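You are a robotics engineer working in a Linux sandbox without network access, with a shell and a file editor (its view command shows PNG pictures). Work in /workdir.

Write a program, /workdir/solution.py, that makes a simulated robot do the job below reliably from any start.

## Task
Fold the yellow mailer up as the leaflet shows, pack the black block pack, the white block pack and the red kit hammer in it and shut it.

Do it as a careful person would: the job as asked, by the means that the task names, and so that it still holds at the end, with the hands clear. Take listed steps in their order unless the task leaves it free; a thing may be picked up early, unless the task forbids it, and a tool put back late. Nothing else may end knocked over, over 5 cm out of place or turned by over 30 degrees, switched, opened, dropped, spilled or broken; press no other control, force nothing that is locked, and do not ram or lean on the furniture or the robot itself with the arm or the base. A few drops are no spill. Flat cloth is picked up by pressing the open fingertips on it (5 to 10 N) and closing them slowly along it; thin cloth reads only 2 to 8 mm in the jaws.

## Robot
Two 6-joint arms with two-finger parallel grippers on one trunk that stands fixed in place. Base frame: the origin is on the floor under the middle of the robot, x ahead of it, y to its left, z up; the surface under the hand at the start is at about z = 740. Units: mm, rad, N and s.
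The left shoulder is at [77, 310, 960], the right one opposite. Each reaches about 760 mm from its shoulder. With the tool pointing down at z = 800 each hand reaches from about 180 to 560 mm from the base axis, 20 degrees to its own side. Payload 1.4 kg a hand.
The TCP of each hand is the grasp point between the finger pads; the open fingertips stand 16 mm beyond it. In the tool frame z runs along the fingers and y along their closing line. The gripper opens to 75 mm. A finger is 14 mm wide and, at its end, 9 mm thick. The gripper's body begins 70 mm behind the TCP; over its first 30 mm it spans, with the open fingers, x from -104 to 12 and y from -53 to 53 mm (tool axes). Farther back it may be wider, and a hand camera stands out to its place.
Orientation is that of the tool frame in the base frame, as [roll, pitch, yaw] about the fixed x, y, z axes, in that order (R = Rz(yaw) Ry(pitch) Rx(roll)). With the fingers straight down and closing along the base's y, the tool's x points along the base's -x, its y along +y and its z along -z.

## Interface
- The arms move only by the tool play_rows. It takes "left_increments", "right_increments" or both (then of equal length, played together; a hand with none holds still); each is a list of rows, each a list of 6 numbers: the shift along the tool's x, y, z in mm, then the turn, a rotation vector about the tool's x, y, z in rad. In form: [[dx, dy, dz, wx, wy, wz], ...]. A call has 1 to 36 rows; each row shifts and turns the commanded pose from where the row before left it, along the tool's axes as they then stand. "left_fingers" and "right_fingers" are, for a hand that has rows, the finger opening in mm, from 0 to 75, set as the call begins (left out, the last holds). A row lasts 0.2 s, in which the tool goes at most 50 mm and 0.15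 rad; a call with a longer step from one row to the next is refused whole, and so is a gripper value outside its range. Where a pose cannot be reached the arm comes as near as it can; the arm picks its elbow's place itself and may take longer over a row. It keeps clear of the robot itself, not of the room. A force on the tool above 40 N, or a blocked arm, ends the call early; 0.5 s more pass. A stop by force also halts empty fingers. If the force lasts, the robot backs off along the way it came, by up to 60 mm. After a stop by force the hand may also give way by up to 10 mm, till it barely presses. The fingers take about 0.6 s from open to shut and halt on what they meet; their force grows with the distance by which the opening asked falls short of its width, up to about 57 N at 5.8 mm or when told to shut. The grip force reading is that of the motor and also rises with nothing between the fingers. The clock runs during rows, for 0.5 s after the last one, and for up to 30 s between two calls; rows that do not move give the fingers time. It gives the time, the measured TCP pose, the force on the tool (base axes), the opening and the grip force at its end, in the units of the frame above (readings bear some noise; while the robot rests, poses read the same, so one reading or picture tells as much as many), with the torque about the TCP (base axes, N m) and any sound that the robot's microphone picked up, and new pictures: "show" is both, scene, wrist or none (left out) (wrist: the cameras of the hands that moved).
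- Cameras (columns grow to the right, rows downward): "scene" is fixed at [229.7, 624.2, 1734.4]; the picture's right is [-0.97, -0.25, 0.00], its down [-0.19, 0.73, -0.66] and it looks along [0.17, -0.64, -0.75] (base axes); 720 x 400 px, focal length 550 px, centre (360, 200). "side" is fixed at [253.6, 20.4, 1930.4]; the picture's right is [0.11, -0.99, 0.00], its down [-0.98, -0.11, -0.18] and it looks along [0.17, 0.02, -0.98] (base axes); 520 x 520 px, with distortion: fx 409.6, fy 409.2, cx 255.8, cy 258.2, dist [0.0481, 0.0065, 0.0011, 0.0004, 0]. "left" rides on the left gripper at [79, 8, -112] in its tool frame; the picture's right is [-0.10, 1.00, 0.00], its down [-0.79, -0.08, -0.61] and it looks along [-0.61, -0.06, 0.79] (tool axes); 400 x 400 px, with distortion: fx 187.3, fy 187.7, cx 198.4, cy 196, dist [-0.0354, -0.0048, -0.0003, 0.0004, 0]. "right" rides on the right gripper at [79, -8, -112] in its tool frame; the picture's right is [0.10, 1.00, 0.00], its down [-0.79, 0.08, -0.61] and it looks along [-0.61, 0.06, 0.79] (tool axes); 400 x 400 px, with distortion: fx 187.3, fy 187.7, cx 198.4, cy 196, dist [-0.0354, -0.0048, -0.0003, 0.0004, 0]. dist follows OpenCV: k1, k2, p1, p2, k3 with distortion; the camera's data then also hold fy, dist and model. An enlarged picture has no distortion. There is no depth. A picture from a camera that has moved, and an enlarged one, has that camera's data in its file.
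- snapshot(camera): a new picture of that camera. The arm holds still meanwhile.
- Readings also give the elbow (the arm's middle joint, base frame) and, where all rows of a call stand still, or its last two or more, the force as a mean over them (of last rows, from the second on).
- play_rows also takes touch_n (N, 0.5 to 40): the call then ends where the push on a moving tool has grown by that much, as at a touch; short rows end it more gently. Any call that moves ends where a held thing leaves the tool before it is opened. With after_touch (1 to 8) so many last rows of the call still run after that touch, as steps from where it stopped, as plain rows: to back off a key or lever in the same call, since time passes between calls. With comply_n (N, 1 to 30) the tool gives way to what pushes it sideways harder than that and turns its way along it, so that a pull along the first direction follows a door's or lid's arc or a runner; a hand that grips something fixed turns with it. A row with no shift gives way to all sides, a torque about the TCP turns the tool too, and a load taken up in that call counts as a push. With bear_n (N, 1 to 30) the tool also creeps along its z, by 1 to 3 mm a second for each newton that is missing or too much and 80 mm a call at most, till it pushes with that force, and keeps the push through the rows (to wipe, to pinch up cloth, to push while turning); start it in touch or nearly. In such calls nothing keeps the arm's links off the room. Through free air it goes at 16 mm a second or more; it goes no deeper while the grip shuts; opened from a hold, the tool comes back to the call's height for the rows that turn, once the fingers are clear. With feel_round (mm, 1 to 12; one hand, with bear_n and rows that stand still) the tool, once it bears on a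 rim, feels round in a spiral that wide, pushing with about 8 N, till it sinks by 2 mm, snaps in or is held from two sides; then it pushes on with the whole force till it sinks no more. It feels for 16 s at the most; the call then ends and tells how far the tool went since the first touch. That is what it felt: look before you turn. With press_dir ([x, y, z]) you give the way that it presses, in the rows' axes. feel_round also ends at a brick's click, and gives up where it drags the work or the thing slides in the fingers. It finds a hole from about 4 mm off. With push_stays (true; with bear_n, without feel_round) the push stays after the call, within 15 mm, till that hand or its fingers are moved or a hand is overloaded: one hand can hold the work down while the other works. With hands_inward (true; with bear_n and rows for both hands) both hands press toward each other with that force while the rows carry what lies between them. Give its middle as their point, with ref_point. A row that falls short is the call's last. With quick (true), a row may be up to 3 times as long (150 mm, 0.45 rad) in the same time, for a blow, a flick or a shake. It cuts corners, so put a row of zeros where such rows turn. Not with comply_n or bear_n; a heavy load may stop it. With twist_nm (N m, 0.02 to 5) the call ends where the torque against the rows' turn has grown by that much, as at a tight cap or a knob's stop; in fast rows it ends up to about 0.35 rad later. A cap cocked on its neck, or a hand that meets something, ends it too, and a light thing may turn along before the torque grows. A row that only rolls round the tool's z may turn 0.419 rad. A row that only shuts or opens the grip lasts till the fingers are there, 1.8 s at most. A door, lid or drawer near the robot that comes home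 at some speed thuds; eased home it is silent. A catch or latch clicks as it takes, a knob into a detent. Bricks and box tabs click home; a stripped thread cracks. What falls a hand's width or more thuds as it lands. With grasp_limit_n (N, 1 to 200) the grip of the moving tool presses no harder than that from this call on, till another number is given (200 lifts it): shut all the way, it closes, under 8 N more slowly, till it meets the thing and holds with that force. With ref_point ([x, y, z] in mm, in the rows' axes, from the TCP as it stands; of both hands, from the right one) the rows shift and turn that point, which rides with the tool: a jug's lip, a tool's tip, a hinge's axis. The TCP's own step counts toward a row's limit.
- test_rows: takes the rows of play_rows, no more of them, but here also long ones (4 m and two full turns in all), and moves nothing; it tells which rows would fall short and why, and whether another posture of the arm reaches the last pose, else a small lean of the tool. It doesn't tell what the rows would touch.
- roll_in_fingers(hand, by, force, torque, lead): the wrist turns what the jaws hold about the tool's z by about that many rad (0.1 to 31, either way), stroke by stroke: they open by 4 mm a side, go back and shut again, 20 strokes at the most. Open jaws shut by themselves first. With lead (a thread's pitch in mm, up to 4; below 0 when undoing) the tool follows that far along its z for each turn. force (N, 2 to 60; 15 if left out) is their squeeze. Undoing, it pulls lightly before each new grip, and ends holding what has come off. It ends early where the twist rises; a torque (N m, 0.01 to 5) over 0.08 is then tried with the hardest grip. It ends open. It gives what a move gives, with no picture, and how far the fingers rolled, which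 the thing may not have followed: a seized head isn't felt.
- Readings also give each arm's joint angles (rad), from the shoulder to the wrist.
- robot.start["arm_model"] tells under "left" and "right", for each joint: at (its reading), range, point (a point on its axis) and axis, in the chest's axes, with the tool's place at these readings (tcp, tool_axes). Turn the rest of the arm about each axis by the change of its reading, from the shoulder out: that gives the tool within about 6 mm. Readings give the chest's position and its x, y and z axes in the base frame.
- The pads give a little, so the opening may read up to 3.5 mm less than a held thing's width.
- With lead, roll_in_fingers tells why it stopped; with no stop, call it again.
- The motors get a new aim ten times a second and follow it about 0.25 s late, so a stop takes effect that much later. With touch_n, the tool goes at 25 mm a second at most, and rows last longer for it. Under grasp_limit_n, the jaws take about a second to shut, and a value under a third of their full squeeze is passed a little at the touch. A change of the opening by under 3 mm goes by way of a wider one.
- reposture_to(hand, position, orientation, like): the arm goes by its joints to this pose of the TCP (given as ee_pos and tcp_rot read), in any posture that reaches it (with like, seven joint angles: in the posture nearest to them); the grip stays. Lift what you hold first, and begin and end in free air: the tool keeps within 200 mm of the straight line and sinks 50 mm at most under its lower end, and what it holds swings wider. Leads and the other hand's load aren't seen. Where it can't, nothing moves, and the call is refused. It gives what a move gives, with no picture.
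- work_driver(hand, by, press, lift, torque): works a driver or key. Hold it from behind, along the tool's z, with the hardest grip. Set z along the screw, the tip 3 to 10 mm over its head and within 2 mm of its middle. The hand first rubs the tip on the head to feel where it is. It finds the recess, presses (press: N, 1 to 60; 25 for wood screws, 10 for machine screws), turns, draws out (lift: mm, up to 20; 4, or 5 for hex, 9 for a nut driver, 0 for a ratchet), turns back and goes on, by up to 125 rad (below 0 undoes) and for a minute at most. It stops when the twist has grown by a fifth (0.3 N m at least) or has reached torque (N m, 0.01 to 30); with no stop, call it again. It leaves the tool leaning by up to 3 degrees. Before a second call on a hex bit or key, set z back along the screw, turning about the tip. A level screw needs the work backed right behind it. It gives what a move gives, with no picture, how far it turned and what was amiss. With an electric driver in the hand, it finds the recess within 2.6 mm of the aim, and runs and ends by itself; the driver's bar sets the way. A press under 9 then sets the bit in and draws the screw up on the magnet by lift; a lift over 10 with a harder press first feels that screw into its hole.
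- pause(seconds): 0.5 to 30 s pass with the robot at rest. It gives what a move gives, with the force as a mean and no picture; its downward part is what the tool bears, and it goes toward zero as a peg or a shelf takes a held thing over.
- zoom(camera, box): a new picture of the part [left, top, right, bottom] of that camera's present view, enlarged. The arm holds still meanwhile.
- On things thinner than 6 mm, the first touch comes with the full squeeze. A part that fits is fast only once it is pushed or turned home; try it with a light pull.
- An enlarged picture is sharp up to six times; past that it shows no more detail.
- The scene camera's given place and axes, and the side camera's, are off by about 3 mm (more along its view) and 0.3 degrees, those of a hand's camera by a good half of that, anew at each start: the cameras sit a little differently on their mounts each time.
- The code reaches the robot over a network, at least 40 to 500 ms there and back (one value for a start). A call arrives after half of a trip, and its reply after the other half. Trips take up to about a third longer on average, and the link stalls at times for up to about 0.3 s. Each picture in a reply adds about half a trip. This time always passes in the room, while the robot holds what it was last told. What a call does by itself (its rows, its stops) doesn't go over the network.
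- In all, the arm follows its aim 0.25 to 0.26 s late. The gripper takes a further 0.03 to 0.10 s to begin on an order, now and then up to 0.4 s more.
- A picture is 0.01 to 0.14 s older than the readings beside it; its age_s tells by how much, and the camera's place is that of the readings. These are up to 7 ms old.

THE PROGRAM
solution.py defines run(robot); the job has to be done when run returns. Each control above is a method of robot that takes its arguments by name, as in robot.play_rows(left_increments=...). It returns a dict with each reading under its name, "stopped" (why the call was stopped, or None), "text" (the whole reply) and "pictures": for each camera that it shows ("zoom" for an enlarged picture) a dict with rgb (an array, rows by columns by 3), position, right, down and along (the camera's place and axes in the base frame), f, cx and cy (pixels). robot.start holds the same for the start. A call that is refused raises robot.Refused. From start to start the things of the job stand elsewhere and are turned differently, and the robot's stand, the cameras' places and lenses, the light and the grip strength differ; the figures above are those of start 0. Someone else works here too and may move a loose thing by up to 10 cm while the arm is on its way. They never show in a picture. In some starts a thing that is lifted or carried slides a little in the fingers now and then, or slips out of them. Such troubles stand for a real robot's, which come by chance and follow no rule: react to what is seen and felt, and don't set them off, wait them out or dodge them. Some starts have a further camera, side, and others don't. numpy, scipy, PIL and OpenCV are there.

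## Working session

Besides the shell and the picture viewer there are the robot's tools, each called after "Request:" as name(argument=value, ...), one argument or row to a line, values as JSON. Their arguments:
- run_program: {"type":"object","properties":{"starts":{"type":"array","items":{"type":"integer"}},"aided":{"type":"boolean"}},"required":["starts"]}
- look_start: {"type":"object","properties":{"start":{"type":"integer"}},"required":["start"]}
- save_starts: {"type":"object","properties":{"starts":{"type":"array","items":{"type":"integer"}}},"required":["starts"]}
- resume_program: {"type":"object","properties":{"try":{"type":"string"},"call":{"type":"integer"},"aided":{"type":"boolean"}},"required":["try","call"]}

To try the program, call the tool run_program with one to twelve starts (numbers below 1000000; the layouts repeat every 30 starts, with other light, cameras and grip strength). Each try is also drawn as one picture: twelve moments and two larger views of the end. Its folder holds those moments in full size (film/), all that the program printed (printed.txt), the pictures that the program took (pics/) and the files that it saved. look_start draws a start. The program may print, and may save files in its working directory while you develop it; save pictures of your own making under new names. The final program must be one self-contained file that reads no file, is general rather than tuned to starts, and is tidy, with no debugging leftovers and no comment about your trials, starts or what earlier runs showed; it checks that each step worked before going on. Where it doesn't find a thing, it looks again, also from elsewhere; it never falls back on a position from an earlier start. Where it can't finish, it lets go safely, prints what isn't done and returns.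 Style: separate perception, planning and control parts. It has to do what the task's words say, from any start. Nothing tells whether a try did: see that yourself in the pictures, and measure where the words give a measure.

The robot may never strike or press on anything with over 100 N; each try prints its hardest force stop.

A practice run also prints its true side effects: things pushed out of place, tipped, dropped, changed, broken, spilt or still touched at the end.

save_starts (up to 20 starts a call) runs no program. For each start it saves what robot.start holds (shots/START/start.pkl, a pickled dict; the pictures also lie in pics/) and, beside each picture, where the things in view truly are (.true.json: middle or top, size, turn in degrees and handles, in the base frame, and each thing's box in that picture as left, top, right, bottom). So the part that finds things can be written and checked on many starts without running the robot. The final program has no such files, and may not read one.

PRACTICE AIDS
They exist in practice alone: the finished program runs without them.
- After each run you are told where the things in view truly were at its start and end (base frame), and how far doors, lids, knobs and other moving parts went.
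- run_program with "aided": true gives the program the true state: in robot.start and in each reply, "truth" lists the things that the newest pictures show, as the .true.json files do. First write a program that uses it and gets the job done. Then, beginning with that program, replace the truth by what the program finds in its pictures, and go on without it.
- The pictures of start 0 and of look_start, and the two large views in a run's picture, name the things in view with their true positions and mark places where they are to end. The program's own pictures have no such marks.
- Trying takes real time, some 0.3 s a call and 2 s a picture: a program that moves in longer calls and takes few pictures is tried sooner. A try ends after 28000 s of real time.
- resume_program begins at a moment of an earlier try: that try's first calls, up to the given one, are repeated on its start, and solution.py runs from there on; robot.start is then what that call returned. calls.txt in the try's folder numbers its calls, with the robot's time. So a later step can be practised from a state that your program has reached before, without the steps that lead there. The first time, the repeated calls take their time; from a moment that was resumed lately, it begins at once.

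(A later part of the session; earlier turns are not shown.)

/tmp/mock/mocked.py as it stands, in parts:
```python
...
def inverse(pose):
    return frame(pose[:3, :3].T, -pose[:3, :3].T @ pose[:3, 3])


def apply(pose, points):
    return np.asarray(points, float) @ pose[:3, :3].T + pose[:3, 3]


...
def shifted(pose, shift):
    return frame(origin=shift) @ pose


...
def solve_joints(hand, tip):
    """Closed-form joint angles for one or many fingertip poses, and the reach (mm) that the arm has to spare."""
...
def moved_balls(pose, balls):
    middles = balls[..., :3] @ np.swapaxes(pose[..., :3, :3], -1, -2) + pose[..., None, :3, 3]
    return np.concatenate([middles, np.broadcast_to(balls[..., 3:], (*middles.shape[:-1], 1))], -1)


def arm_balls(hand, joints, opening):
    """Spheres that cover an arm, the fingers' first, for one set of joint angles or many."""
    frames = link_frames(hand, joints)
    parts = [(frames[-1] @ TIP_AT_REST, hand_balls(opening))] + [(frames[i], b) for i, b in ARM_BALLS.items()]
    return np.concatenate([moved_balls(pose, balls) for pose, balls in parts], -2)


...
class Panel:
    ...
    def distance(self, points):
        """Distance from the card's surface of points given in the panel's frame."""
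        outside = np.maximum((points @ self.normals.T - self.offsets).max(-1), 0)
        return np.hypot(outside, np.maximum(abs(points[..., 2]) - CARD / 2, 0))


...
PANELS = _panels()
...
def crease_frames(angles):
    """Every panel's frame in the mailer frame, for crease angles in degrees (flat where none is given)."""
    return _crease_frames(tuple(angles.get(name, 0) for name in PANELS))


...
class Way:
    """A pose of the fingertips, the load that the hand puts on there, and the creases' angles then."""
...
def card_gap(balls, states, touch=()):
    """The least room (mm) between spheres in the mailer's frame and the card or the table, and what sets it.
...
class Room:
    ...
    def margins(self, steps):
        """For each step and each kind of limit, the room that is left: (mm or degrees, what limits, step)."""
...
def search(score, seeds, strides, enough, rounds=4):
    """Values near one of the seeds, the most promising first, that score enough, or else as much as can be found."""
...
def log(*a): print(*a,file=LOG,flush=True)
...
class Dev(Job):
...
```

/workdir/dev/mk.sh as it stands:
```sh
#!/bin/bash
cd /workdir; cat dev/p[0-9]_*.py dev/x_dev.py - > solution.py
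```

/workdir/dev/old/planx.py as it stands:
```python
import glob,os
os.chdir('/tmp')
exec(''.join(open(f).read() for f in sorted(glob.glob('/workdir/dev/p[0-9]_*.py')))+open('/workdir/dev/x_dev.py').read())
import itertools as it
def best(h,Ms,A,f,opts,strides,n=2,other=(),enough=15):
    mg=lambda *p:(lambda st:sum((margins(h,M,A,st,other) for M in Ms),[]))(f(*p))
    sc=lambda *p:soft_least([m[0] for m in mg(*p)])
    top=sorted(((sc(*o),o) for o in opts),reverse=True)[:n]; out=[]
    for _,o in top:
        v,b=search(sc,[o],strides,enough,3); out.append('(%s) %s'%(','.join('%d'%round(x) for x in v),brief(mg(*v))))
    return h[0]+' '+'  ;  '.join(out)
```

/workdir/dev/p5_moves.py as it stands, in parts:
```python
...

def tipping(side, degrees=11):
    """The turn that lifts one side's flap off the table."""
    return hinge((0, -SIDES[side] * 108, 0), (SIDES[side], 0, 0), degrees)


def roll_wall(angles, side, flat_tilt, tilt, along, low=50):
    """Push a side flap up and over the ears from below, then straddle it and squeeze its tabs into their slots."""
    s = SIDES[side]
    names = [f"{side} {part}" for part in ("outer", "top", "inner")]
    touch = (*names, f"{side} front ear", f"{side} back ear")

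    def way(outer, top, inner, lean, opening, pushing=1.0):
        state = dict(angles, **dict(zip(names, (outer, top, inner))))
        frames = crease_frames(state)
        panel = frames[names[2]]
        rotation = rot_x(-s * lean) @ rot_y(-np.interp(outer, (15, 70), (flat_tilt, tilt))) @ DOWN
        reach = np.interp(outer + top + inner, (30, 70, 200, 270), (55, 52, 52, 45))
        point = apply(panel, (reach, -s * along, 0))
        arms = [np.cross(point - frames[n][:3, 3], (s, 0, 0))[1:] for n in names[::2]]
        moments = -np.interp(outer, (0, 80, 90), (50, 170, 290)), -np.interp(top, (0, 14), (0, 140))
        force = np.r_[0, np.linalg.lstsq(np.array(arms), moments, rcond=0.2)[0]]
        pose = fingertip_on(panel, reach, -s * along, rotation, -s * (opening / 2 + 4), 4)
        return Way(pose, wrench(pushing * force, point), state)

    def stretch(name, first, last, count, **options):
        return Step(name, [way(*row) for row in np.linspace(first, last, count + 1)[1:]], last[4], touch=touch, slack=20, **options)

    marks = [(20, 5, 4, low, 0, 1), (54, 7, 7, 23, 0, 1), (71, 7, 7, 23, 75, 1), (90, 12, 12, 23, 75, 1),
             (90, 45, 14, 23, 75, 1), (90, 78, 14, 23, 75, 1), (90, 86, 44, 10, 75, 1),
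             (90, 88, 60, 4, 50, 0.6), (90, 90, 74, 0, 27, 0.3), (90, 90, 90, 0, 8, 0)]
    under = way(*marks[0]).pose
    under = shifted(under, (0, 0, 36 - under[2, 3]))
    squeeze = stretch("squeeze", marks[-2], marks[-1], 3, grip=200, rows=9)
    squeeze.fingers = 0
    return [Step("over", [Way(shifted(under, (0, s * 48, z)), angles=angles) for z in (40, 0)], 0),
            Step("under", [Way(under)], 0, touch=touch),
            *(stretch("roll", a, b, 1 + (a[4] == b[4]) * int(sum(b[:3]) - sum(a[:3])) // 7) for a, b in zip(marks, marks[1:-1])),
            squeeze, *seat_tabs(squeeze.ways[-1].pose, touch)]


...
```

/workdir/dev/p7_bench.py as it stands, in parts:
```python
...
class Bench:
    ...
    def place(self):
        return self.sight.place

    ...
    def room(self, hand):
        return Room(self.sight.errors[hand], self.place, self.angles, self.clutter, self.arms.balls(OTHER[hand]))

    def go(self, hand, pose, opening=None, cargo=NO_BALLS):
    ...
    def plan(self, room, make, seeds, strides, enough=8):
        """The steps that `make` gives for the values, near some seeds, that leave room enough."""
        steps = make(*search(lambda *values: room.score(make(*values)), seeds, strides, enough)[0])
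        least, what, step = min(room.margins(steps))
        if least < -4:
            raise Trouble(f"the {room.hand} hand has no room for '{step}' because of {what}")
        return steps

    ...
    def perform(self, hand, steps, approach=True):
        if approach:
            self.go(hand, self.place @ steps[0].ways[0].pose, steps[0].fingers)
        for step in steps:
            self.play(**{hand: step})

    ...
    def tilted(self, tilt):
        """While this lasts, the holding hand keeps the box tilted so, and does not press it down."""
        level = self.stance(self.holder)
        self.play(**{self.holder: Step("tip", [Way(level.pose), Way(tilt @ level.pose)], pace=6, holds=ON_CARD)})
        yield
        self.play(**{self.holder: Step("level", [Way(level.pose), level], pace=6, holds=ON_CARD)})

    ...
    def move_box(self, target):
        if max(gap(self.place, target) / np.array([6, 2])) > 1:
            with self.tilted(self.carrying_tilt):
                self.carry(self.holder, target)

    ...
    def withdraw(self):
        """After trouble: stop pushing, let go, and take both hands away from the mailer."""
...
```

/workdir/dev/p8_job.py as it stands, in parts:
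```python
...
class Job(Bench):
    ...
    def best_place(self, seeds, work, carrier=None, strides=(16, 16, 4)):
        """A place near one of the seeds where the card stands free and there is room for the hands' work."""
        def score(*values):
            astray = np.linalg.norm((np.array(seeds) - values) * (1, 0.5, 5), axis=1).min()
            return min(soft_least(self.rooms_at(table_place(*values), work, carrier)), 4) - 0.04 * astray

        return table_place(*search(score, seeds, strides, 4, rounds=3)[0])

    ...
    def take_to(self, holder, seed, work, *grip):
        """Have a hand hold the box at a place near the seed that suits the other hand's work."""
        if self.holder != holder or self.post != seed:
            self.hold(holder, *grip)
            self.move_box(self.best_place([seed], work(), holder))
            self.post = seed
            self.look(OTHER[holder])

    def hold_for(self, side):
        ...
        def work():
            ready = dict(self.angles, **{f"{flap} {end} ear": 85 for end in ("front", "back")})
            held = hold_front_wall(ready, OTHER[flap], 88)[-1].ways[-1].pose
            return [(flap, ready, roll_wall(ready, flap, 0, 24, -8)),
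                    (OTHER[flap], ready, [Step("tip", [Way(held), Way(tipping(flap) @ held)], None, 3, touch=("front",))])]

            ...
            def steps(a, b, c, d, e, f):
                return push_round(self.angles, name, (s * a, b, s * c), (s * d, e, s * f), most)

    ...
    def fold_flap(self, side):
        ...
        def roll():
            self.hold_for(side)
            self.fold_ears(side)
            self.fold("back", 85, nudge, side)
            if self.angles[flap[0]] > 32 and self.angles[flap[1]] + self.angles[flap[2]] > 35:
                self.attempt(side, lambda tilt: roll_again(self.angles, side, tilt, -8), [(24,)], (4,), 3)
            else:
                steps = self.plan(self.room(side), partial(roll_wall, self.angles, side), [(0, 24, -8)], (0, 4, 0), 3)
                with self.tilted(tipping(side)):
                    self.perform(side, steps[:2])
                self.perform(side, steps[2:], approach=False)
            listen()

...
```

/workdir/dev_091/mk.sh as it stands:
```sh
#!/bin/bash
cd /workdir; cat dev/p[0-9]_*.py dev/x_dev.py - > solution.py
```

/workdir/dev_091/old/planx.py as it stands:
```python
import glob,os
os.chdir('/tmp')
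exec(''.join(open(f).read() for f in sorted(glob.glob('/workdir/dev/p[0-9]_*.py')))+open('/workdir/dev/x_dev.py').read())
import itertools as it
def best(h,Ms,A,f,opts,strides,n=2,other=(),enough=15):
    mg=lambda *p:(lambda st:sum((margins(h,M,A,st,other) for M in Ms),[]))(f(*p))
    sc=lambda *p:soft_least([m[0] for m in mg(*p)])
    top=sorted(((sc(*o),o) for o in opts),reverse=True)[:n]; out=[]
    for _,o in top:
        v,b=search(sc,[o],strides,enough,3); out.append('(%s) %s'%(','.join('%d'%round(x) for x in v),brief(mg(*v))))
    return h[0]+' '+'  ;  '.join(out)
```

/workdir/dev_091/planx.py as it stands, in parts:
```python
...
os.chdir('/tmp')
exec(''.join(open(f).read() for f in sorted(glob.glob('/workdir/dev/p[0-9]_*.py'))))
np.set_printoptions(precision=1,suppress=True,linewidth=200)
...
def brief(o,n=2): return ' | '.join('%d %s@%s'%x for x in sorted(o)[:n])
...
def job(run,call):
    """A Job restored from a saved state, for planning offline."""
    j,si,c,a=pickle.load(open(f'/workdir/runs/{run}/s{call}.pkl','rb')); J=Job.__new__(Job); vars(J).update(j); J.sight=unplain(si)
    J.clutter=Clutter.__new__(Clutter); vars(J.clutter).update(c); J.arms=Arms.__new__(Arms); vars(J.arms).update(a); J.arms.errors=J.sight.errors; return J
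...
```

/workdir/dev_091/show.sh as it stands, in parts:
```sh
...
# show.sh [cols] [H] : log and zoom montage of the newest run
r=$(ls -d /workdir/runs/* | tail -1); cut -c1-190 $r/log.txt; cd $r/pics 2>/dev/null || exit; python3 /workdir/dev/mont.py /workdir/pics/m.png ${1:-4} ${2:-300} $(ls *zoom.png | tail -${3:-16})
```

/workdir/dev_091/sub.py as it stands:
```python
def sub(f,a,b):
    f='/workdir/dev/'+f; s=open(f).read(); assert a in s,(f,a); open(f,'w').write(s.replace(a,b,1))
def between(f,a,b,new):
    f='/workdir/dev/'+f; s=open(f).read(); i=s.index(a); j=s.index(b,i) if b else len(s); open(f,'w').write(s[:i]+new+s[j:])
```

```bash
cd /workdir/dev; cat > /tmp/e.py <<'E'
import sys; sys.path.insert(0,'/workdir/dev')
from sub import *
sub('p8_job.py','''        """Have a hand hold the box at a place near the seed that suits the other hand's work."""
''','''        """Have a hand hold the box at a place near the seed that suits the other hand's work; it may take two moves."""
''')
sub('p8_job.py','''            self.move_box(self.best_place([seed], work(), holder))
''','''            for _ in range(2):
                self.move_box(self.best_place([seed], work(), holder))
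                if np.linalg.norm(self.place[:2, 3] - seed[:2]) < 45:
                    break
''')
sub('p8_job.py','''                steps = self.plan(self.room(side), partial(roll_wall, self.angles, side), [(0, 24, -8)], (0, 4, 0), 3)
                with self.tilted(tipping(side)):
                    self.perform(side, steps[:2])
''','''                steps = self.plan(self.room(side), partial(roll_wall, self.angles, side), [(24, 24)], (4, 4), 3)
                self.go(side, self.place @ steps[0].ways[0].pose, 0)
                with self.tilted(tipping(side)):
                    self.perform(side, steps[:2], approach=False)
''')
sub('p8_job.py','roll_wall(ready, flap, 0, 24, -8)','roll_wall(ready, flap, 24, 36)')
sub('p5_moves.py','def roll_wall(angles, side, flat_tilt, tilt, along, low=50):','def roll_wall(angles, side, tilt, height, along=-8, low=50):')
sub('p5_moves.py','(15, 70), (flat_tilt, tilt))','(15, 70), (0, tilt))')
sub('p5_moves.py','(0, 0, 36 - under[2, 3])','(0, 0, height - under[2, 3])')
sub('p5_moves.py','''[Way(shifted(under, (0, s * 48, z)), angles=angles) for z in (40, 0)]''','''[Way(shifted(under, (0, s * 48, z)), angles=angles) for z in (76 - height, 0)]''')
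sub('p5_moves.py','def tipping(side, degrees=11):','def tipping(side, degrees=12):')
E
python3 /tmp/e.py; cat > /tmp/w.py <<'E'
exec(open('/workdir/dev/planx.py').read())
def pl(room,make,seeds,strides,enough):
    v,b=search(lambda *v:room.score(make(*v)),seeds,strides,enough); return '%s %s'%(np.round(v),brief(room.margins(make(*v)),2)),make(*v)
import re
for run in sorted(glob.glob('/workdir/runs/092_start*'))+['/workdir/runs/091_start%d'%k for k in (5,11,19)]:
    T=open(run+'/log.txt').read(); run=run.split('/')[-1]
    c=int(re.search(r'== 6 .*call (\d+)',T)[1]); J=job(run,c); J.sight.angles=dict(J.angles,back=90)
    t,st=pl(J.room('left'),partial(roll_wall,J.angles,'left'),[(24,24)],(4,4),3)
    b=arm_balls('left',solve_joints('left',(J.place@st[0].ways[0].pose)[None])[0],0)
    g=min(card_gap(moved_balls(inverse(J.place@tipping('left',a)),b),[J.angles])[0] for a in (0,4,8,12,16))
    o=f'{run} L {t} tilt {g:.0f}'
    m=re.search(r'== 7 .*?\n(\d+) t\d+ look',T,re.S)
    if m:
        J=job(run,int(m[1])); t,st=pl(J.room('right'),partial(roll_wall,J.angles,'right'),[(24,24)],(4,4),3); o+=' R '+t
    print(o.replace('left ','').replace('right ',''))
E
OMP_NUM_THREADS=1 python3 /tmp/w.py & (LAST=5 timeout 500 python3 mock.py 0 2>&1 | tail -16 | cut -c1-160); wait
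```

```text
092_start0 L [28. 28.] 6 inner@squeeze | 6 top@ease tilt -45 R [24. 24.] 2 front ear@ease | 2 front ear@seat
092_start1 L [28. 24.] 6 inner@squeeze | 6 top@ease tilt -45 R [28. 32.] 6 inner@squeeze | 6 top@ease
092_start13 L [24 24] 6 inner@squeeze | 6 inner@roll tilt -45 R [28. 36.] 5 front ear@squeeze | 6 front ear@ease
092_start14 L [28. 24.] 6 inner@squeeze | 6 top@ease tilt -45 R [28. 32.] 6 front ear@squeeze | 6 top@ease
092_start16 L [28. 24.] 6 inner@squeeze | 6 top@ease tilt -45 R [30. 24.] 2 front ear@squeeze | 5 front ear@ease
092_start17 L [28. 36.] 6 inner@squeeze | 6 top@ease tilt -45 R [30. 36.] 4 front ear@squeeze | 5 front ear@ease
092_start2 L [28. 24.] 6 inner@squeeze | 6 top@ease tilt -45 R [30. 28.] 4 front ear@squeeze | 5 front ear@ease
092_start4 L [28. 24.] 6 inner@squeeze | 6 top@ease tilt -45
092_start6 L [28. 24.] 6 inner@squeeze | 6 top@ease tilt -45 R [30. 36.] 3 front ear@squeeze | 5 front ear@ease
092_start7 L [28. 40.] 6 top@ease | 6 top@seat tilt -45 R [30. 24.] 3 front ear@squeeze | 5 front ear@ease
092_start8 L [27. 40.] 6 inner@squeeze | 6 clutter@over tilt -45 R [28. 24.] 4 front ear@squeeze | 5 front ear@ease
092_start9 L [28. 24.] 6 inner@squeeze | 6 top@ease tilt -45 R [28. 40.] 5 front ear@squeeze | 6 front ear@ease
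091_start5 L [26. 40.] 6 clutter@over | 6 inner@squeeze tilt -45
091_start11 L [28. 40.] 6 clutter@over | 6 inner@squeeze tilt -45 R [24 24] 3 front ear@squeeze | 4 front ear@ease
091_start19 L [28. 24.] 6 inner@squeeze | 6 top@ease tilt -45 R [30. 32.] 3 front ear@squeeze | 5 front ear@ease
== 3 folding up the back wall call 66 t181 cpu35
  plan l [22] 3 table@swing | 3 table@swing 0.3s
89 look l (410,-260,28.0) L=0 rbe=-22 rw=0 lw=0 B=89 lbe=-8
== 4 folding the right ears in call 89 t261 cpu38
  place (336,-191,-14.0) slide 3  3.5s
   REACH l 97 0
  place (400,-247,-10.0) slide 13  5.5s
103 look r (400,-247,-10.0) 
111 look r (400,-247,-10.0) rfe=84
119 look r (400,-247,-10.0) rbe=84 B=83
== 5 folding the left ears in call 119 t362 cpu56
  place (400,-247,-10.0) slide 16  5.8s
130 look l (400,-247,-10.0) 
138 look l (400,-247,-10.0) lfe=84
146 look l (400,-247,-10.0) lbe=84 B=77
== end call 146 t461 cpu72
```

```bash
cd /workdir/dev; cat > /tmp/e.py <<'E'
import sys; sys.path.insert(0,'/workdir/dev')
from sub import *
sub('p8_job.py','''                steps = self.plan(self.room(side), partial(roll_wall, self.angles, side), [(24, 24)], (4, 4), 3)
''','''                room = self.room(side)
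                height = next((z for z in (24, 30) if room.score(roll_wall(self.angles, side, z)[:1]) > 7), 36)
                steps = self.plan(room, partial(roll_wall, self.angles, side, height), [(24,)], (4,), 3)
''')
sub('p8_job.py','roll_wall(ready, flap, 24, 36)','roll_wall(ready, flap, 36)')
sub('p5_moves.py','def roll_wall(angles, side, tilt, height, along=-8, low=50):','def roll_wall(angles, side, height, tilt=24, along=-8, low=50):')
E
python3 /tmp/e.py; cat > /tmp/w.py <<'E'
exec(open('/workdir/dev/planx.py').read())
import re
for run in sorted(glob.glob('/workdir/runs/092_start*'))+['/workdir/runs/091_start%d'%k for k in (5,11,19)]:
    T=open(run+'/log.txt').read(); run=run.split('/')[-1]; o=run
    for side,pat in (('left',r'== 6 .*?call (\d+)'),('right',r'== 7 .*?\n(\d+) t\d+ look')):
      m=re.search(pat,T,re.S)
      if m:
        J=job(run,int(m[1])); room=J.room(side); st=roll_wall(J.angles,side,24)
        b=arm_balls(side,solve_joints(side,(J.place@st[0].ways[0].pose)[None])[0],0); fr=crease_frames(J.angles)
        g=min((p.distance(apply(inverse(J.place@tipping(side,a)@fr[n]),b[0,:,:3]))-b[0,:,3]).min() for a in (0,4,8,12,16) for n,p in PANELS.items())
        o+=' | %s %s tilt %.0f'%(side,[round(room.score(roll_wall(J.angles,side,z)[:1])) for z in (24,30,36)],g)
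    print(o)
E
OMP_NUM_THREADS=1 python3 /tmp/w.py
```

```text
092_start0 | left [6, 11, 17] tilt 30 | right [12, 13, 13] tilt 30
092_start1 | left [11, 17, 23] tilt 30 | right [1, 7, 11] tilt 30
092_start13 | left [18, 24, 29] tilt 30 | right [4, 10, 16] tilt 30
092_start14 | left [11, 17, 23] tilt 30 | right [2, 7, 12] tilt 30
092_start16 | left [11, 17, 23] tilt 30 | right [10, 10, 10] tilt 30
092_start17 | left [-2, 3, 9] tilt 30 | right [1, 6, 10] tilt 30
092_start2 | left [13, 19, 25] tilt 30 | right [8, 14, 19] tilt 30
092_start4 | left [11, 17, 23] tilt 30
092_start6 | left [12, 18, 24] tilt 30 | right [2, 8, 14] tilt 30
092_start7 | left [-19, -3, 3] tilt 30 | right [15, 16, 16] tilt 30
092_start8 | left [-19, -3, 3] tilt 31 | right [17, 21, 22] tilt 30
092_start9 | left [18, 24, 29] tilt 30 | right [0, 6, 9] tilt 30
091_start5 | left [-20, -4, 2] tilt 31
091_start11 | left [-21, -4, 2] tilt 31 | right [17, 20, 21] tilt 30
091_start19 | left [11, 17, 23] tilt 30 | right [5, 11, 17] tilt 30
```

```bash
cd /workdir/dev; cat > /tmp/w.py <<'E'
exec(open('/workdir/dev/planx.py').read())
import re
for run in ('092_start1','092_start9','092_start17','092_start6'):
    T=open('/workdir/runs/'+run+'/log.txt').read()
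    J=job(run,int(re.search(r'== 7 .*?\n(\d+) t\d+ look',T,re.S)[1])); print(run,brief(J.room('right').margins(roll_wall(J.angles,'right',24)[:2]),3))
E
OMP_NUM_THREADS=1 python3 /tmp/w.py
```

```text
092_start1 1 clutter@over | 12 reach@over | 17 table@over
092_start9 0 clutter@over | 6 clutter@under | 9 reach@over
092_start17 0 clutter@over | 11 reach@over | 17 table@under
092_start6 2 clutter@over | 11 clutter@under | 16 reach@over
```

```bash
cd /workdir/dev; sed -i 's/\[:1\]) > 7), 36)/[:1]) > 4), 36)/' p8_job.py; ./mk.sh <<'E'
def run(robot):
    d=Dev(robot); d.verbose=2; d.work(0,12); d.withdraw()
E
(LAST=12 timeout 550 python3 mock.py 13 2>&1 | tail -32 | cut -c1-140)
```

```text
136 look l (400,-247,-10.0) lbe=84 B=77
== 6 rolling the left wall into its slots call 136 t444 cpu56
142 look l (400,-247,-10.0) L=0 lw=0 B=90
164 look l (400,-247,-10.0) lt=84 lbe=90 li=96 lfe=90 lo=90
== 7 rolling the right wall into its slots call 164 t509 cpu61
  place (396,-102,-12.0) slide 54 3 left top@tip | 5 right front ear@squeeze 4.2s
  place (396,-102,-12.0) slide 60 3 left top@tip | 5 right front ear@squeeze 3.1s
178 look r (396,-102,-12.0) 
200 look r (396,-102,-12.0) rt=84 ro=90 rbe=90 ri=96 rfe=90
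== 8 packing the black block pack call 200 t589 cpu72
  place (380,-90,-18.0) slide 55  1.6s
209 look l (380,-90,-18.0) 
222 look l (380,-90,-18.0) 
== 9 packing the white block pack call 223 t656 cpu77
236 look l (380,-90,-18.0) 
== 10 packing the red kit hammer call 237 t700 cpu80
  plan l [] 3 the robot@close | 3 the robot@down 0.1s
250 look l (380,-90,-18.0) 
== 11 folding the lid's wings and tuck call 251 t739 cpu84
  place (392,-26,-4.0) slide 56  1.7s
  place (392,-26,-4.0) slide 56  1.9s
262 look r (392,-26,-4.0) 
270 look r (392,-26,-4.0) rw=95
  place (400,-90,0.0) slide 38  1.0s
284 look l (400,-90,0.0) 
296 look l (400,-90,0.0) L=2 T=73
304 look l (400,-90,0.0) lw=95
== 12 shutting the lid call 304 t884 cpu97
312 look l (395,-95,0.0) 
335 look l (395,-95,0.0) L=84 T=95
342 look l (395,-95,0.0) 
== end call 342 t983 cpu101
```

Request:
run_program(
  starts=[60,61,63,64,65,66,67,68,71,74,77,79],
  aided=true,
)

```text
start 60: the program ran to its end; ended at 346 s after 154 calls; force stops 0; side effects: none; picture: runs/094_start60/film.png
truly, at the start (base frame, mm): yellow mailer middle [383.0, -214.0, 741.0], turned -98.0 degrees; black block pack middle [414.0, 159.0, 756.0], turned -121.0 degrees; yellow mailer inside top [386.0, -214.0, 743.0], turned -98.0 degrees; white block pack middle [490.0, 122.0, 756.0], turned -118.0 degrees; red kit hammer middle [605.0, 66.0, 756.0], turned -26.0 degrees; black two-by-six brick middle [374.0, 441.0, 746.0], turned -91.0 degrees; black two-by-six brick middle [324.0, 438.0, 746.0], turned 92.0 degrees; yellow two-by-two brick middle [423.0, 453.0, 746.0], turned 95.0 degrees; white base plate middle [379.0, 580.0, 742.0], turned -88.0 degrees; black two-by-four brick middle [425.0, 395.0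, 746.0], turned 86.0 degrees; black two-by-four brick middle [374.0, 364.0, 746.0], turned 88.0 degrees; black two-by-four brick middle [323.0, 362.0, 746.0], turned -90.0 degrees; yellow mailer front wall middle [282.0, -199.0, 741.0], turned to 0.0 degrees (shut 90.0, open 0.0); black two-by-four brick middle [420.0, 329.0, 746.0], turned -88.0 degrees; yellow mailer left front ear middle [302.0, -66.0, 741.0], turned to -0.0 degrees (shut 90.0, open 0.0); yellow mailer left outer wall middle [403.0, -71.0, 741.0], turned to 0.0 degrees (shut 90.0, open 0.0)
truly, at the end (base frame, mm): yellow mailer middle [319.0, -287.0, 741.0], turned -96.0 degrees; black block pack middle [414.0, 159.0, 756.0], turned -121.0 degrees; yellow mailer inside top [323.0, -287.0, 743.0], turned -96.0 degrees; white block pack middle [490.0, 122.0, 756.0], turned -118.0 degrees; red kit hammer middle [605.0, 66.0, 756.0], turned -26.0 degrees; black two-by-four brick middle [323.0, 362.0, 746.0], turned -90.0 degrees; yellow mailer right inner wall middle [298.0, -507.0, 742.0], turned to 0.0 degrees (shut 90.0, open 0.0); yellow mailer right wall top middle [302.0, -469.0, 742.0], turned to 0.0 degrees (shut 90.0, open 0.0); black two-by-four brick middle [374.0, 364.0, 746.0], turned 88.0 degrees; yellow mailer right outer wall middle [306.0, -430.0, 742.0], turned to 0.0 degrees (shut 90.0, open 0.0); black two-by-four brick middle [420.0, 329.0, 746.0], turned -88.0 degrees; yellow mailer right back ear middle [407.0, -431.0, 742.0], turned to 0.0 degrees (shut 90.0, open 0.0); black two-by-four brick middle [425.0, 395.0, 746.0], turned 86.0 degrees; yellow mailer right front ear middle [206.0, -411.0, 742.0], turned to -0.0 degrees (shut 90.0, open 0.0); yellow mailer right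 lid wing middle [510.0, -430.0, 742.0], turned to 0.0 degrees (shut 90.0, open 0.0); yellow mailer back wall middle [421.0, -297.0, 741.0], turned to -0.0 degrees (shut 90.0, open 0.0)
truly, parts that move: yellow mailer front wall turns from 90 (shut) to 0 (open) degrees: 0 at the start, 0 to 0.1 on the way, 0.1 at the end; yellow mailer left front ear turns from 90 (shut) to 0 (open) degrees: -0 at the start, -0 to -0 on the way, 0 at the end; yellow mailer left outer wall turns from 90 (shut) to 0 (open) degrees: 0 at the start, 0 to 0.1 on the way, 0 at the end; yellow mailer back wall turns from 90 (shut) to 0 (open) degrees: -0 at the start, -0 to -0 on the way, -0 at the end; yellow mailer right inner wall turns from 90 (shut) to 0 (open) degrees: 0 at the start, 0 to 0 on the way, 0 at the end; yellow mailer right wall top turns from 90 (shut) to 0 (open) degrees: 0 at the start, 0 to 0 on the way, 0 at the end; yellow mailer right outer wall turns from 90 (shut) to 0 (open) degrees: 0 at the start, 0 to 0 on the way, 0 at the end; yellow mailer right front ear turns from 90 (shut) to 0 (open) degrees: -0 at the start, -0 to -0 on the way, -0 at the end
Trouble: the fingers have missed the edge of the left back ear
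Trouble: the fingers have missed the edge of the left back ear
Trouble: the fingers have missed the edge of the left back ear

start 61: the program ran to its end; ended at 1420 s after 503 calls; force stops 0; side effects: none; picture: runs/094_start61/film.png
truly, at the start (base frame, mm): yellow mailer middle [374.0, -225.0, 741.0], turned -93.0 degrees; black block pack middle [582.0, 260.0, 756.0], turned 118.0 degrees; yellow mailer inside top [378.0, -225.0, 743.0], turned -93.0 degrees; white block pack middle [510.0, 214.0, 756.0], turned 121.0 degrees; red kit hammer middle [403.0, 144.0, 756.0], turned -147.0 degrees; yellow mailer left front ear middle [281.0, -85.0, 741.0], turned to -0.0 degrees (shut 90.0, open 0.0); yellow mailer left outer wall middle [382.0, -81.0, 741.0], turned to 0.0 degrees (shut 90.0, open 0.0); yellow mailer front wall middle [273.0, -220.0, 741.0], turned to 0.0 degrees (shut 90.0, open 0.0); black two-by-six brick middle [274.0, 488.0, 746.0], turned 92.0 degrees; black two-by-four brick middle [273.0, 412.0, 746.0], turned -90.0 degrees; black two-by-six brick middle [324.0, 491.0, 746.0], turned -91.0 degrees; yellow mailer left wall top middle [384.0, -43.0, 741.0], turned to 0.0 degrees (shut 90.0, open 0.0); black two-by-four brick middle [324.0, 414.0, 746.0], turned 88.0 degrees; black two-by-four brick middle [375.0, 445.0, 746.0], turned 86.0 degrees; yellow mailer left inner wall middle [386.0, -4.0, 741.0], turned to 0.0 degrees (shut 90.0, open 0.0); yellow two-by-two brick middle [373.0, 503.0, 746.0], turned 95.0 degrees
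truly, at the end (base frame, mm): yellow mailer middle [387.0, -88.0, 741.0], turned -93.0 degrees; black block pack middle [391.0, -123.0, 751.0], turned 178.0 degrees; yellow mailer inside top [391.0, -88.0, 743.0], turned -93.0 degrees; white block pack middle [394.0, -47.0, 751.0], turned 177.0 degrees; red kit hammer middle [394.0, -83.0, 768.0], turned 88.0 degrees; black two-by-four brick middle [370.0, 379.0, 746.0], turned -88.0 degrees; black two-by-four brick middle [324.0, 414.0, 746.0], turned 88.0 degrees; black two-by-four brick middle [273.0, 412.0, 746.0], turned -90.0 degrees; black two-by-four brick middle [375.0, 445.0, 746.0], turned 86.0 degrees; black two-by-six brick middle [324.0, 491.0, 746.0], turned -91.0 degrees; black two-by-six brick middle [274.0, 488.0, 746.0], turned 92.0 degrees; yellow two-by-two brick middle [373.0, 503.0, 746.0], turned 95.0 degrees; folded yellow t-shirt middle [370.0, -705.0, 771.0], turned -89.0 degrees; folded yellow t-shirt middle [380.0, -700.0, 750.0], turned -91.0 degrees; order board middle [477.0, 192.0, 744.0], turned 123.0 degrees; yellow mailer right wall top middle [382.0, -193.0, 813.0], turned to 80.6 degrees (shut 90.0, open 0.0)
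truly, parts that move: yellow mailer left front ear turns from 90 (shut) to 0 (open) degrees: -0 at the start, -31.1 to 155.4 on the way, 89.6 at the end; yellow mailer left outer wall turns from 90 (shut) to 0 (open) degrees: 0 at the start, 0 to 90.4 on the way, 89.7 at the end; yellow mailer front wall turns from 90 (shut) to 0 (open) degrees: 0 at the start, 0 to 149.1 on the way, 89.2 at the end; yellow mailer left wall top turns from 90 (shut) to 0 (open) degrees: 0 at the start, 0 to 99.5 on the way, 81.9 at the end; yellow mailer left inner wall turns from 90 (shut) to 0 (open) degrees: 0 at the start, 0 to 109.1 on the way, 97.5 at the end; yellow mailer back wall turns from 90 (shut) to 0 (open) degrees: -0 at the start, -0.3 to 152.1 on the way, 91.1 at the end; yellow mailer right inner wall turns from 90 (shut) to 0 (open) degrees: 0 at the start, 0 to 110.7 on the way, 98.8 at the end; yellow mailer right wall top turns from 90 (shut) to 0 (open) degrees: 0 at the start, -0.1 to 98.2 on the way, 80.6 at the end

start 63: the program ran to its end; ended at 1313 s after 490 calls; force stops 0; side effects: none; picture: runs/094_start63/film.png
truly, at the start (base frame, mm): yellow mailer middle [330.0, -202.0, 741.0], turned -95.0 degrees; black block pack middle [358.0, 154.0, 756.0], turned -68.0 degrees; yellow mailer inside top [334.0, -203.0, 743.0], turned -95.0 degrees; white block pack middle [433.0, 193.0, 756.0], turned -64.0 degrees; red kit hammer middle [547.0, 252.0, 756.0], turned 27.0 degrees; yellow mailer left outer wall middle [342.0, -59.0, 741.0], turned to 0.0 degrees (shut 90.0, open 0.0); yellow mailer left front ear middle [241.0, -60.0, 741.0], turned to -0.0 degrees (shut 90.0, open 0.0); yellow mailer left wall top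 middle [345.0, -20.0, 741.0], turned to 0.0 degrees (shut 90.0, open 0.0); black two-by-six brick middle [274.0, 488.0, 746.0], turned 92.0 degrees; black two-by-four brick middle [274.0, 412.0, 746.0], turned -90.0 degrees; yellow mailer front wall middle [229.0, -194.0, 741.0], turned to 0.0 degrees (shut 90.0, open 0.0); yellow mailer left back ear middle [441.0, -76.0, 741.0], turned to 0.0 degrees (shut 90.0, open 0.0); yellow mailer left inner wall middle [348.0, 18.0, 741.0], turned to 0.0 degrees (shut 90.0, open 0.0); black two-by-six brick middle [324.0, 491.0, 746.0], turned -91.0 degrees; black two-by-four brick middle [324.0, 414.0, 746.0], turned 88.0 degrees; yellow mailer back wall middle [432.0, -211.0, 741.0], turned to -0.0 degrees (shut 90.0, open 0.0)
truly, at the end (base frame, mm): yellow mailer middle [403.0, -95.0, 741.0], turned -90.0 degrees; black block pack middle [410.0, -129.0, 751.0], turned 0.0 degrees; yellow mailer inside top [407.0, -95.0, 743.0], turned -90.0 degrees; red kit hammer middle [409.0, -92.0, 768.0], turned -89.0 degrees; black two-by-four brick middle [370.0, 379.0, 746.0], turned -88.0 degrees; black two-by-four brick middle [324.0, 414.0, 746.0], turned 88.0 degrees; black two-by-four brick middle [274.0, 412.0, 746.0], turned -90.0 degrees; black two-by-four brick middle [376.0, 445.0, 746.0], turned 86.0 degrees; black two-by-six brick middle [324.0, 491.0, 746.0], turned -91.0 degrees; black two-by-six brick middle [274.0, 488.0, 746.0], turned 92.0 degrees; yellow two-by-two brick middle [373.0, 503.0, 746.0], turned 95.0 degrees; folded yellow t-shirt middle [370.0, -705.0, 771.0], turned -89.0 degrees; folded yellow t-shirt middle [380.0, -701.0, 750.0], turned -91.0 degrees; order board middle [469.0, 211.0,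 744.0], turned -63.0 degrees; yellow mailer right wall top middle [403.0, -200.0, 813.0], turned to 81.3 degrees (shut 90.0, open 0.0); yellow mailer right front ear middle [366.0, -200.0, 776.0], turned to 89.6 degrees (shut 90.0, open 0.0)
truly, parts that move: yellow mailer left outer wall turns from 90 (shut) to 0 (open) degrees: 0 at the start, 0 to 90.4 on the way, 89.7 at the end; yellow mailer left front ear turns from 90 (shut) to 0 (open) degrees: -0 at the start, -29.3 to 156 on the way, 89.6 at the end; yellow mailer left wall top turns from 90 (shut) to 0 (open) degrees: 0 at the start, 0 to 99.4 on the way, 80.8 at the end; yellow mailer front wall turns from 90 (shut) to 0 (open) degrees: 0 at the start, 0 to 148.7 on the way, 89.2 at the end; yellow mailer left back ear turns from 90 (shut) to 0 (open) degrees: 0 at the start, -43.4 to 140 on the way, 89.6 at the end; yellow mailer left inner wall turns from 90 (shut) to 0 (open) degrees: 0 at the start, -0.1 to 110.2 on the way, 98.6 at the end; yellow mailer back wall turns from 90 (shut) to 0 (open) degrees: -0 at the start, -0.2 to 151.8 on the way, 91.1 at the end; yellow mailer right outer wall turns from 90 (shut) to 0 (open) degrees: 0 at the start, -1.1 to 90.3 on the way, 89.7 at the end

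start 64: the program ran to its end; ended at 1209 s after 476 calls; force stops 0; side effects: none; picture: runs/094_start64/film.png
truly, at the start (base frame, mm): yellow mailer middle [431.0, -262.0, 741.0], turned -69.0 degrees; black block pack middle [639.0, 212.0, 756.0], turned 103.0 degrees; yellow mailer inside top [435.0, -260.0, 743.0], turned -69.0 degrees; white block pack middle [558.0, 186.0, 756.0], turned 106.0 degrees; red kit hammer middle [436.0, 147.0, 756.0], turned -162.0 degrees; black two-by-six brick middle [324.0, 488.0, 746.0], turned 92.0 degrees; black two-by-six brick middle [374.0, 491.0, 746.0], turned -91.0 degrees; yellow two-by-two brick middle [423.0, 503.0, 746.0], turned 95.0 degrees; black two-by-four brick middle [374.0, 414.0, 746.0], turned 88.0 degrees; black two-by-four brick middle [324.0, 412.0, 746.0], turned -90.0 degrees; black two-by-four brick middle [426.0, 445.0, 746.0], turned 86.0 degrees; yellow mailer left front ear middle [288.0, -172.0, 741.0], turned to -0.0 degrees (shut 90.0, open 0.0); black two-by-four brick middle [420.0, 379.0, 746.0], turned -88.0 degrees; white base plate middle [380.0, 629.0, 742.0], turned -88.0 degrees; yellow mailer left outer wall middle [379.0, -127.0, 741.0], turned to 0.0 degrees (shut 90.0, open 0.0); yellow mailer left wall top middle [365.0, -91.0, 741.0], turned to 0.0 degrees (shut 90.0, open 0.0)
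truly, at the end (base frame, mm): yellow mailer middle [395.0, -93.0, 741.0], turned -93.0 degrees; black block pack middle [401.0, -127.0, 751.0], turned 177.0 degrees; yellow mailer inside top [399.0, -93.0, 743.0], turned -93.0 degrees; white block pack middle [411.0, -55.0, 751.0], turned 176.0 degrees; red kit hammer middle [402.0, -86.0, 768.0], turned 87.0 degrees; black two-by-four brick middle [324.0, 412.0, 746.0], turned -90.0 degrees; black two-by-four brick middle [374.0, 414.0, 746.0], turned 88.0 degrees; black two-by-four brick middle [420.0, 379.0, 746.0], turned -88.0 degrees; black two-by-four brick middle [426.0, 445.0, 746.0], turned 86.0 degrees; black two-by-six brick middle [324.0, 488.0, 746.0], turned 92.0 degrees; black two-by-six brick middle [374.0, 491.0, 746.0], turned -91.0 degrees; folded yellow t-shirt middle [420.0, -705.0, 771.0], turned -89.0 degrees; folded yellow t-shirt middle [430.0, -701.0, 750.0], turned -91.0 degrees; yellow mailer right wall top middle [390.0, -198.0, 813.0], turned to 80.7 degrees (shut 90.0, open 0.0); order board middle [520.0, 174.0, 744.0], turned 108.0 degrees; white base plate middle [380.0, 629.0, 742.0], turned -88.0 degrees
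truly, parts that move: yellow mailer left front ear turns from 90 (shut) to 0 (open) degrees: -0 at the start, -28.2 to 150.9 on the way, 89.6 at the end; yellow mailer left outer wall turns from 90 (shut) to 0 (open) degrees: 0 at the start, 0 to 90.3 on the way, 89.7 at the end; yellow mailer left wall top turns from 90 (shut) to 0 (open) degrees: 0 at the start, 0 to 99.7 on the way, 81.6 at the end; yellow mailer front wall turns from 90 (shut) to 0 (open) degrees: 0 at the start, 0 to 148.4 on the way, 89.2 at the end; yellow mailer right front ear turns from 90 (shut) to 0 (open) degrees: -0 at the start, -28.2 to 139.4 on the way, 89.6 at the end; yellow mailer right outer wall turns from 90 (shut) to 0 (open) degrees: 0 at the start, -2.2 to 90.3 on the way, 89.7 at the end; yellow mailer right wall top turns from 90 (shut) to 0 (open) degrees: 0 at the start, -0.1 to 99.5 on the way, 80.7 at the end; yellow mailer right inner wall turns from 90 (shut) to 0 (open) degrees: 0 at the start, 0 to 111.5 on the way, 98.6 at the end

start 65: the program ran to its end; ended at 1316 s after 477 calls; force stops 0; side effects: none; picture: runs/094_start65/film.png
truly, at the start (base frame, mm): yellow mailer middle [451.0, -257.0, 741.0], turned -115.0 degrees; black block pack middle [628.0, 91.0, 756.0], turned 88.0 degrees; yellow mailer inside top [455.0, -258.0, 743.0], turned -115.0 degrees; white block pack middle [543.0, 87.0, 756.0], turned 91.0 degrees; red kit hammer middle [415.0, 81.0, 756.0], turned -177.0 degrees; black two-by-six brick middle [324.0, 388.0, 746.0], turned 92.0 degrees; black two-by-six brick middle [374.0, 391.0, 746.0], turned -91.0 degrees; black two-by-four brick middle [324.0, 312.0, 746.0], turned -90.0 degrees; black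 two-by-four brick middle [374.0, 314.0, 746.0], turned 88.0 degrees; yellow two-by-two brick middle [423.0, 403.0, 746.0], turned 95.0 degrees; white base plate middle [380.0, 529.0, 742.0], turned -88.0 degrees; black two-by-four brick middle [426.0, 345.0, 746.0], turned 86.0 degrees; yellow mailer front wall middle [359.0, -214.0, 741.0], turned to 0.0 degrees (shut 90.0, open 0.0); yellow mailer right front ear middle [303.0, -337.0, 741.0], turned to -0.0 degrees (shut 90.0, open 0.0); black two-by-four brick middle [420.0, 279.0, 746.0], turned -88.0 degrees; yellow mailer right outer wall middle [391.0, -387.0, 741.0], turned to 0.0 degrees (shut 90.0, open 0.0)
truly, at the end (base frame, mm): yellow mailer middle [384.0, -138.0, 741.0], turned -108.0 degrees; black block pack middle [597.0, 92.0, 756.0], turned 89.0 degrees; yellow mailer inside top [388.0, -139.0, 743.0], turned -108.0 degrees; white block pack middle [542.0, 88.0, 756.0], turned 90.0 degrees; red kit hammer middle [415.0, 83.0, 756.0], turned -178.0 degrees; black two-by-six brick middle [324.0, 388.0, 746.0], turned 92.0 degrees; black two-by-six brick middle [374.0, 391.0, 746.0], turned -91.0 degrees; black two-by-four brick middle [324.0, 312.0, 746.0], turned -90.0 degrees; black two-by-four brick middle [374.0, 314.0, 746.0], turned 88.0 degrees; black two-by-four brick middle [426.0, 345.0, 746.0], turned 86.0 degrees; yellow mailer right lid wing middle [410.0, -277.0, 878.0], turned to 0.0 degrees (shut 90.0, open 0.0); yellow two-by-two brick middle [423.0, 403.0, 746.0], turned 95.0 degrees; black two-by-four brick middle [420.0, 279.0, 746.0], turned -88.0 degrees; white base plate middle [380.0, 529.0, 742.0], turned -88.0 degrees; yellow mailer right wall top middle [351.0, -238.0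, 813.0], turned to 82.9 degrees (shut 90.0, open 0.0); yellow mailer right back ear middle [386.0, -249.0, 776.0], turned to 89.6 degrees (shut 90.0, open 0.0)
truly, parts that move: yellow mailer front wall turns from 90 (shut) to 0 (open) degrees: 0 at the start, 0 to 148.6 on the way, 90.2 at the end; yellow mailer right front ear turns from 90 (shut) to 0 (open) degrees: -0 at the start, -29.2 to 137.3 on the way, 89.6 at the end; yellow mailer right outer wall turns from 90 (shut) to 0 (open) degrees: 0 at the start, -1 to 90.3 on the way, 89.7 at the end; yellow mailer left front ear turns from 90 (shut) to 0 (open) degrees: -0 at the start, -29.2 to 152.8 on the way, 89.6 at the end; yellow mailer right inner wall turns from 90 (shut) to 0 (open) degrees: 0 at the start, 0 to 111.4 on the way, 96.4 at the end; yellow mailer right wall top turns from 90 (shut) to 0 (open) degrees: 0 at the start, -0.1 to 98.3 on the way, 82.9 at the end; yellow mailer right back ear turns from 90 (shut) to 0 (open) degrees: 0 at the start, -45 to 142.2 on the way, 89.6 at the end; yellow mailer right lid wing turns from 90 (shut) to 0 (open) degrees: 0 at the start, 0 to 0 on the way, 0 at the end
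Trouble: the left hand is held back
Trouble: the left hand is held back
Trouble: the left hand is held back
Trouble: the left hand is held back
Trouble: the left hand is held back

start 66: the program ran to its end; ended at 1407 s after 505 calls; force stops 0; side effects: none; picture: runs/094_start66/film.png
truly, at the start (base frame, mm): yellow mailer middle [372.0, -120.0, 741.0], turned -99.0 degrees; black block pack middle [572.0, 366.0, 756.0], turned 179.0 degrees; yellow mailer inside top [376.0, -121.0, 743.0], turned -99.0 degrees; white block pack middle [577.0, 281.0, 756.0], turned -178.0 degrees; red kit hammer middle [586.0, 153.0, 756.0], turned -86.0 degrees; black two-by-six brick middle [274.0, 538.0, 746.0], turned 92.0 degrees; black two-by-six brick middle [324.0, 541.0, 746.0], turned -91.0 degrees; yellow mailer front wall middle [271.0, -104.0, 741.0], turned to 0.0 degrees (shut 90.0, open 0.0); yellow two-by-two brick middle [373.0, 553.0, 746.0], turned 95.0 degrees; black two-by-four brick middle [324.0, 464.0, 746.0], turned 88.0 degrees; black two-by-four brick middle [274.0, 462.0, 746.0], turned -90.0 degrees; yellow mailer left front ear middle [294.0, 29.0, 741.0], turned to -0.0 degrees (shut 90.0, open 0.0); black two-by-four brick middle [376.0, 495.0, 746.0], turned 86.0 degrees; white base plate middle [330.0, 679.0, 742.0], turned -88.0 degrees; black two-by-four brick middle [370.0, 429.0, 746.0], turned -88.0 degrees; yellow mailer left outer wall middle [395.0, 22.0, 741.0], turned to 0.0 degrees (shut 90.0, open 0.0)
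truly, at the end (base frame, mm): yellow mailer middle [400.0, -91.0, 741.0], turned -91.0 degrees; black block pack middle [402.0, -129.0, 751.0], turned 178.0 degrees; yellow mailer inside top [404.0, -91.0, 743.0], turned -91.0 degrees; white block pack middle [408.0, -54.0, 751.0], turned 179.0 degrees; red kit hammer middle [405.0, -93.0, 768.0], turned -91.0 degrees; black two-by-four brick middle [370.0, 429.0, 746.0], turned -88.0 degrees; black two-by-four brick middle [324.0, 464.0, 746.0], turned 88.0 degrees; black two-by-four brick middle [274.0, 462.0, 746.0], turned -90.0 degrees; folded yellow t-shirt middle [370.0, -655.0, 771.0], turned -89.0 degrees; black two-by-four brick middle [376.0, 495.0, 746.0], turned 86.0 degrees; folded yellow t-shirt middle [380.0, -651.0, 750.0], turned -91.0 degrees; black two-by-six brick middle [324.0, 541.0, 746.0], turned -91.0 degrees; black two-by-six brick middle [274.0, 538.0, 746.0], turned 92.0 degrees; yellow two-by-two brick middle [373.0, 553.0, 746.0], turned 95.0 degrees; yellow mailer right wall top middle [398.0, -196.0, 813.0], turned to 81.0 degrees (shut 90.0, open 0.0); order board middle [580.0, 241.0, 744.0], turned -176.0 degrees
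truly, parts that move: yellow mailer front wall turns from 90 (shut) to 0 (open) degrees: 0 at the start, 0 to 148.9 on the way, 89.2 at the end; yellow mailer left front ear turns from 90 (shut) to 0 (open) degrees: -0 at the start, -30.2 to 157.8 on the way, 89.6 at the end; yellow mailer left outer wall turns from 90 (shut) to 0 (open) degrees: 0 at the start, 0 to 90.4 on the way, 89.7 at the end; yellow mailer right outer wall turns from 90 (shut) to 0 (open) degrees: 0 at the start, -0.1 to 90.3 on the way, 89.7 at the end; yellow mailer right wall top turns from 90 (shut) to 0 (open) degrees: 0 at the start, -0.1 to 99.2 on the way, 81 at the end; yellow mailer right back ear turns from 90 (shut) to 0 (open) degrees: 0 at the start, -44.7 to 143.2 on the way, 89.6 at the end; yellow mailer right inner wall turns from 90 (shut) to 0 (open) degrees: 0 at the start, 0 to 110.4 on the way, 98.4 at the end; yellow mailer left inner wall turns from 90 (shut) to 0 (open) degrees: 0 at the start, 0 to 110.2 on the way, 98.3 at the end
Trouble: the left fingers do not hold what they should

start 67: the program ran to its end; ended at 1295 s after 496 calls; force stops 0; side effects: none; picture: runs/094_start67/film.png
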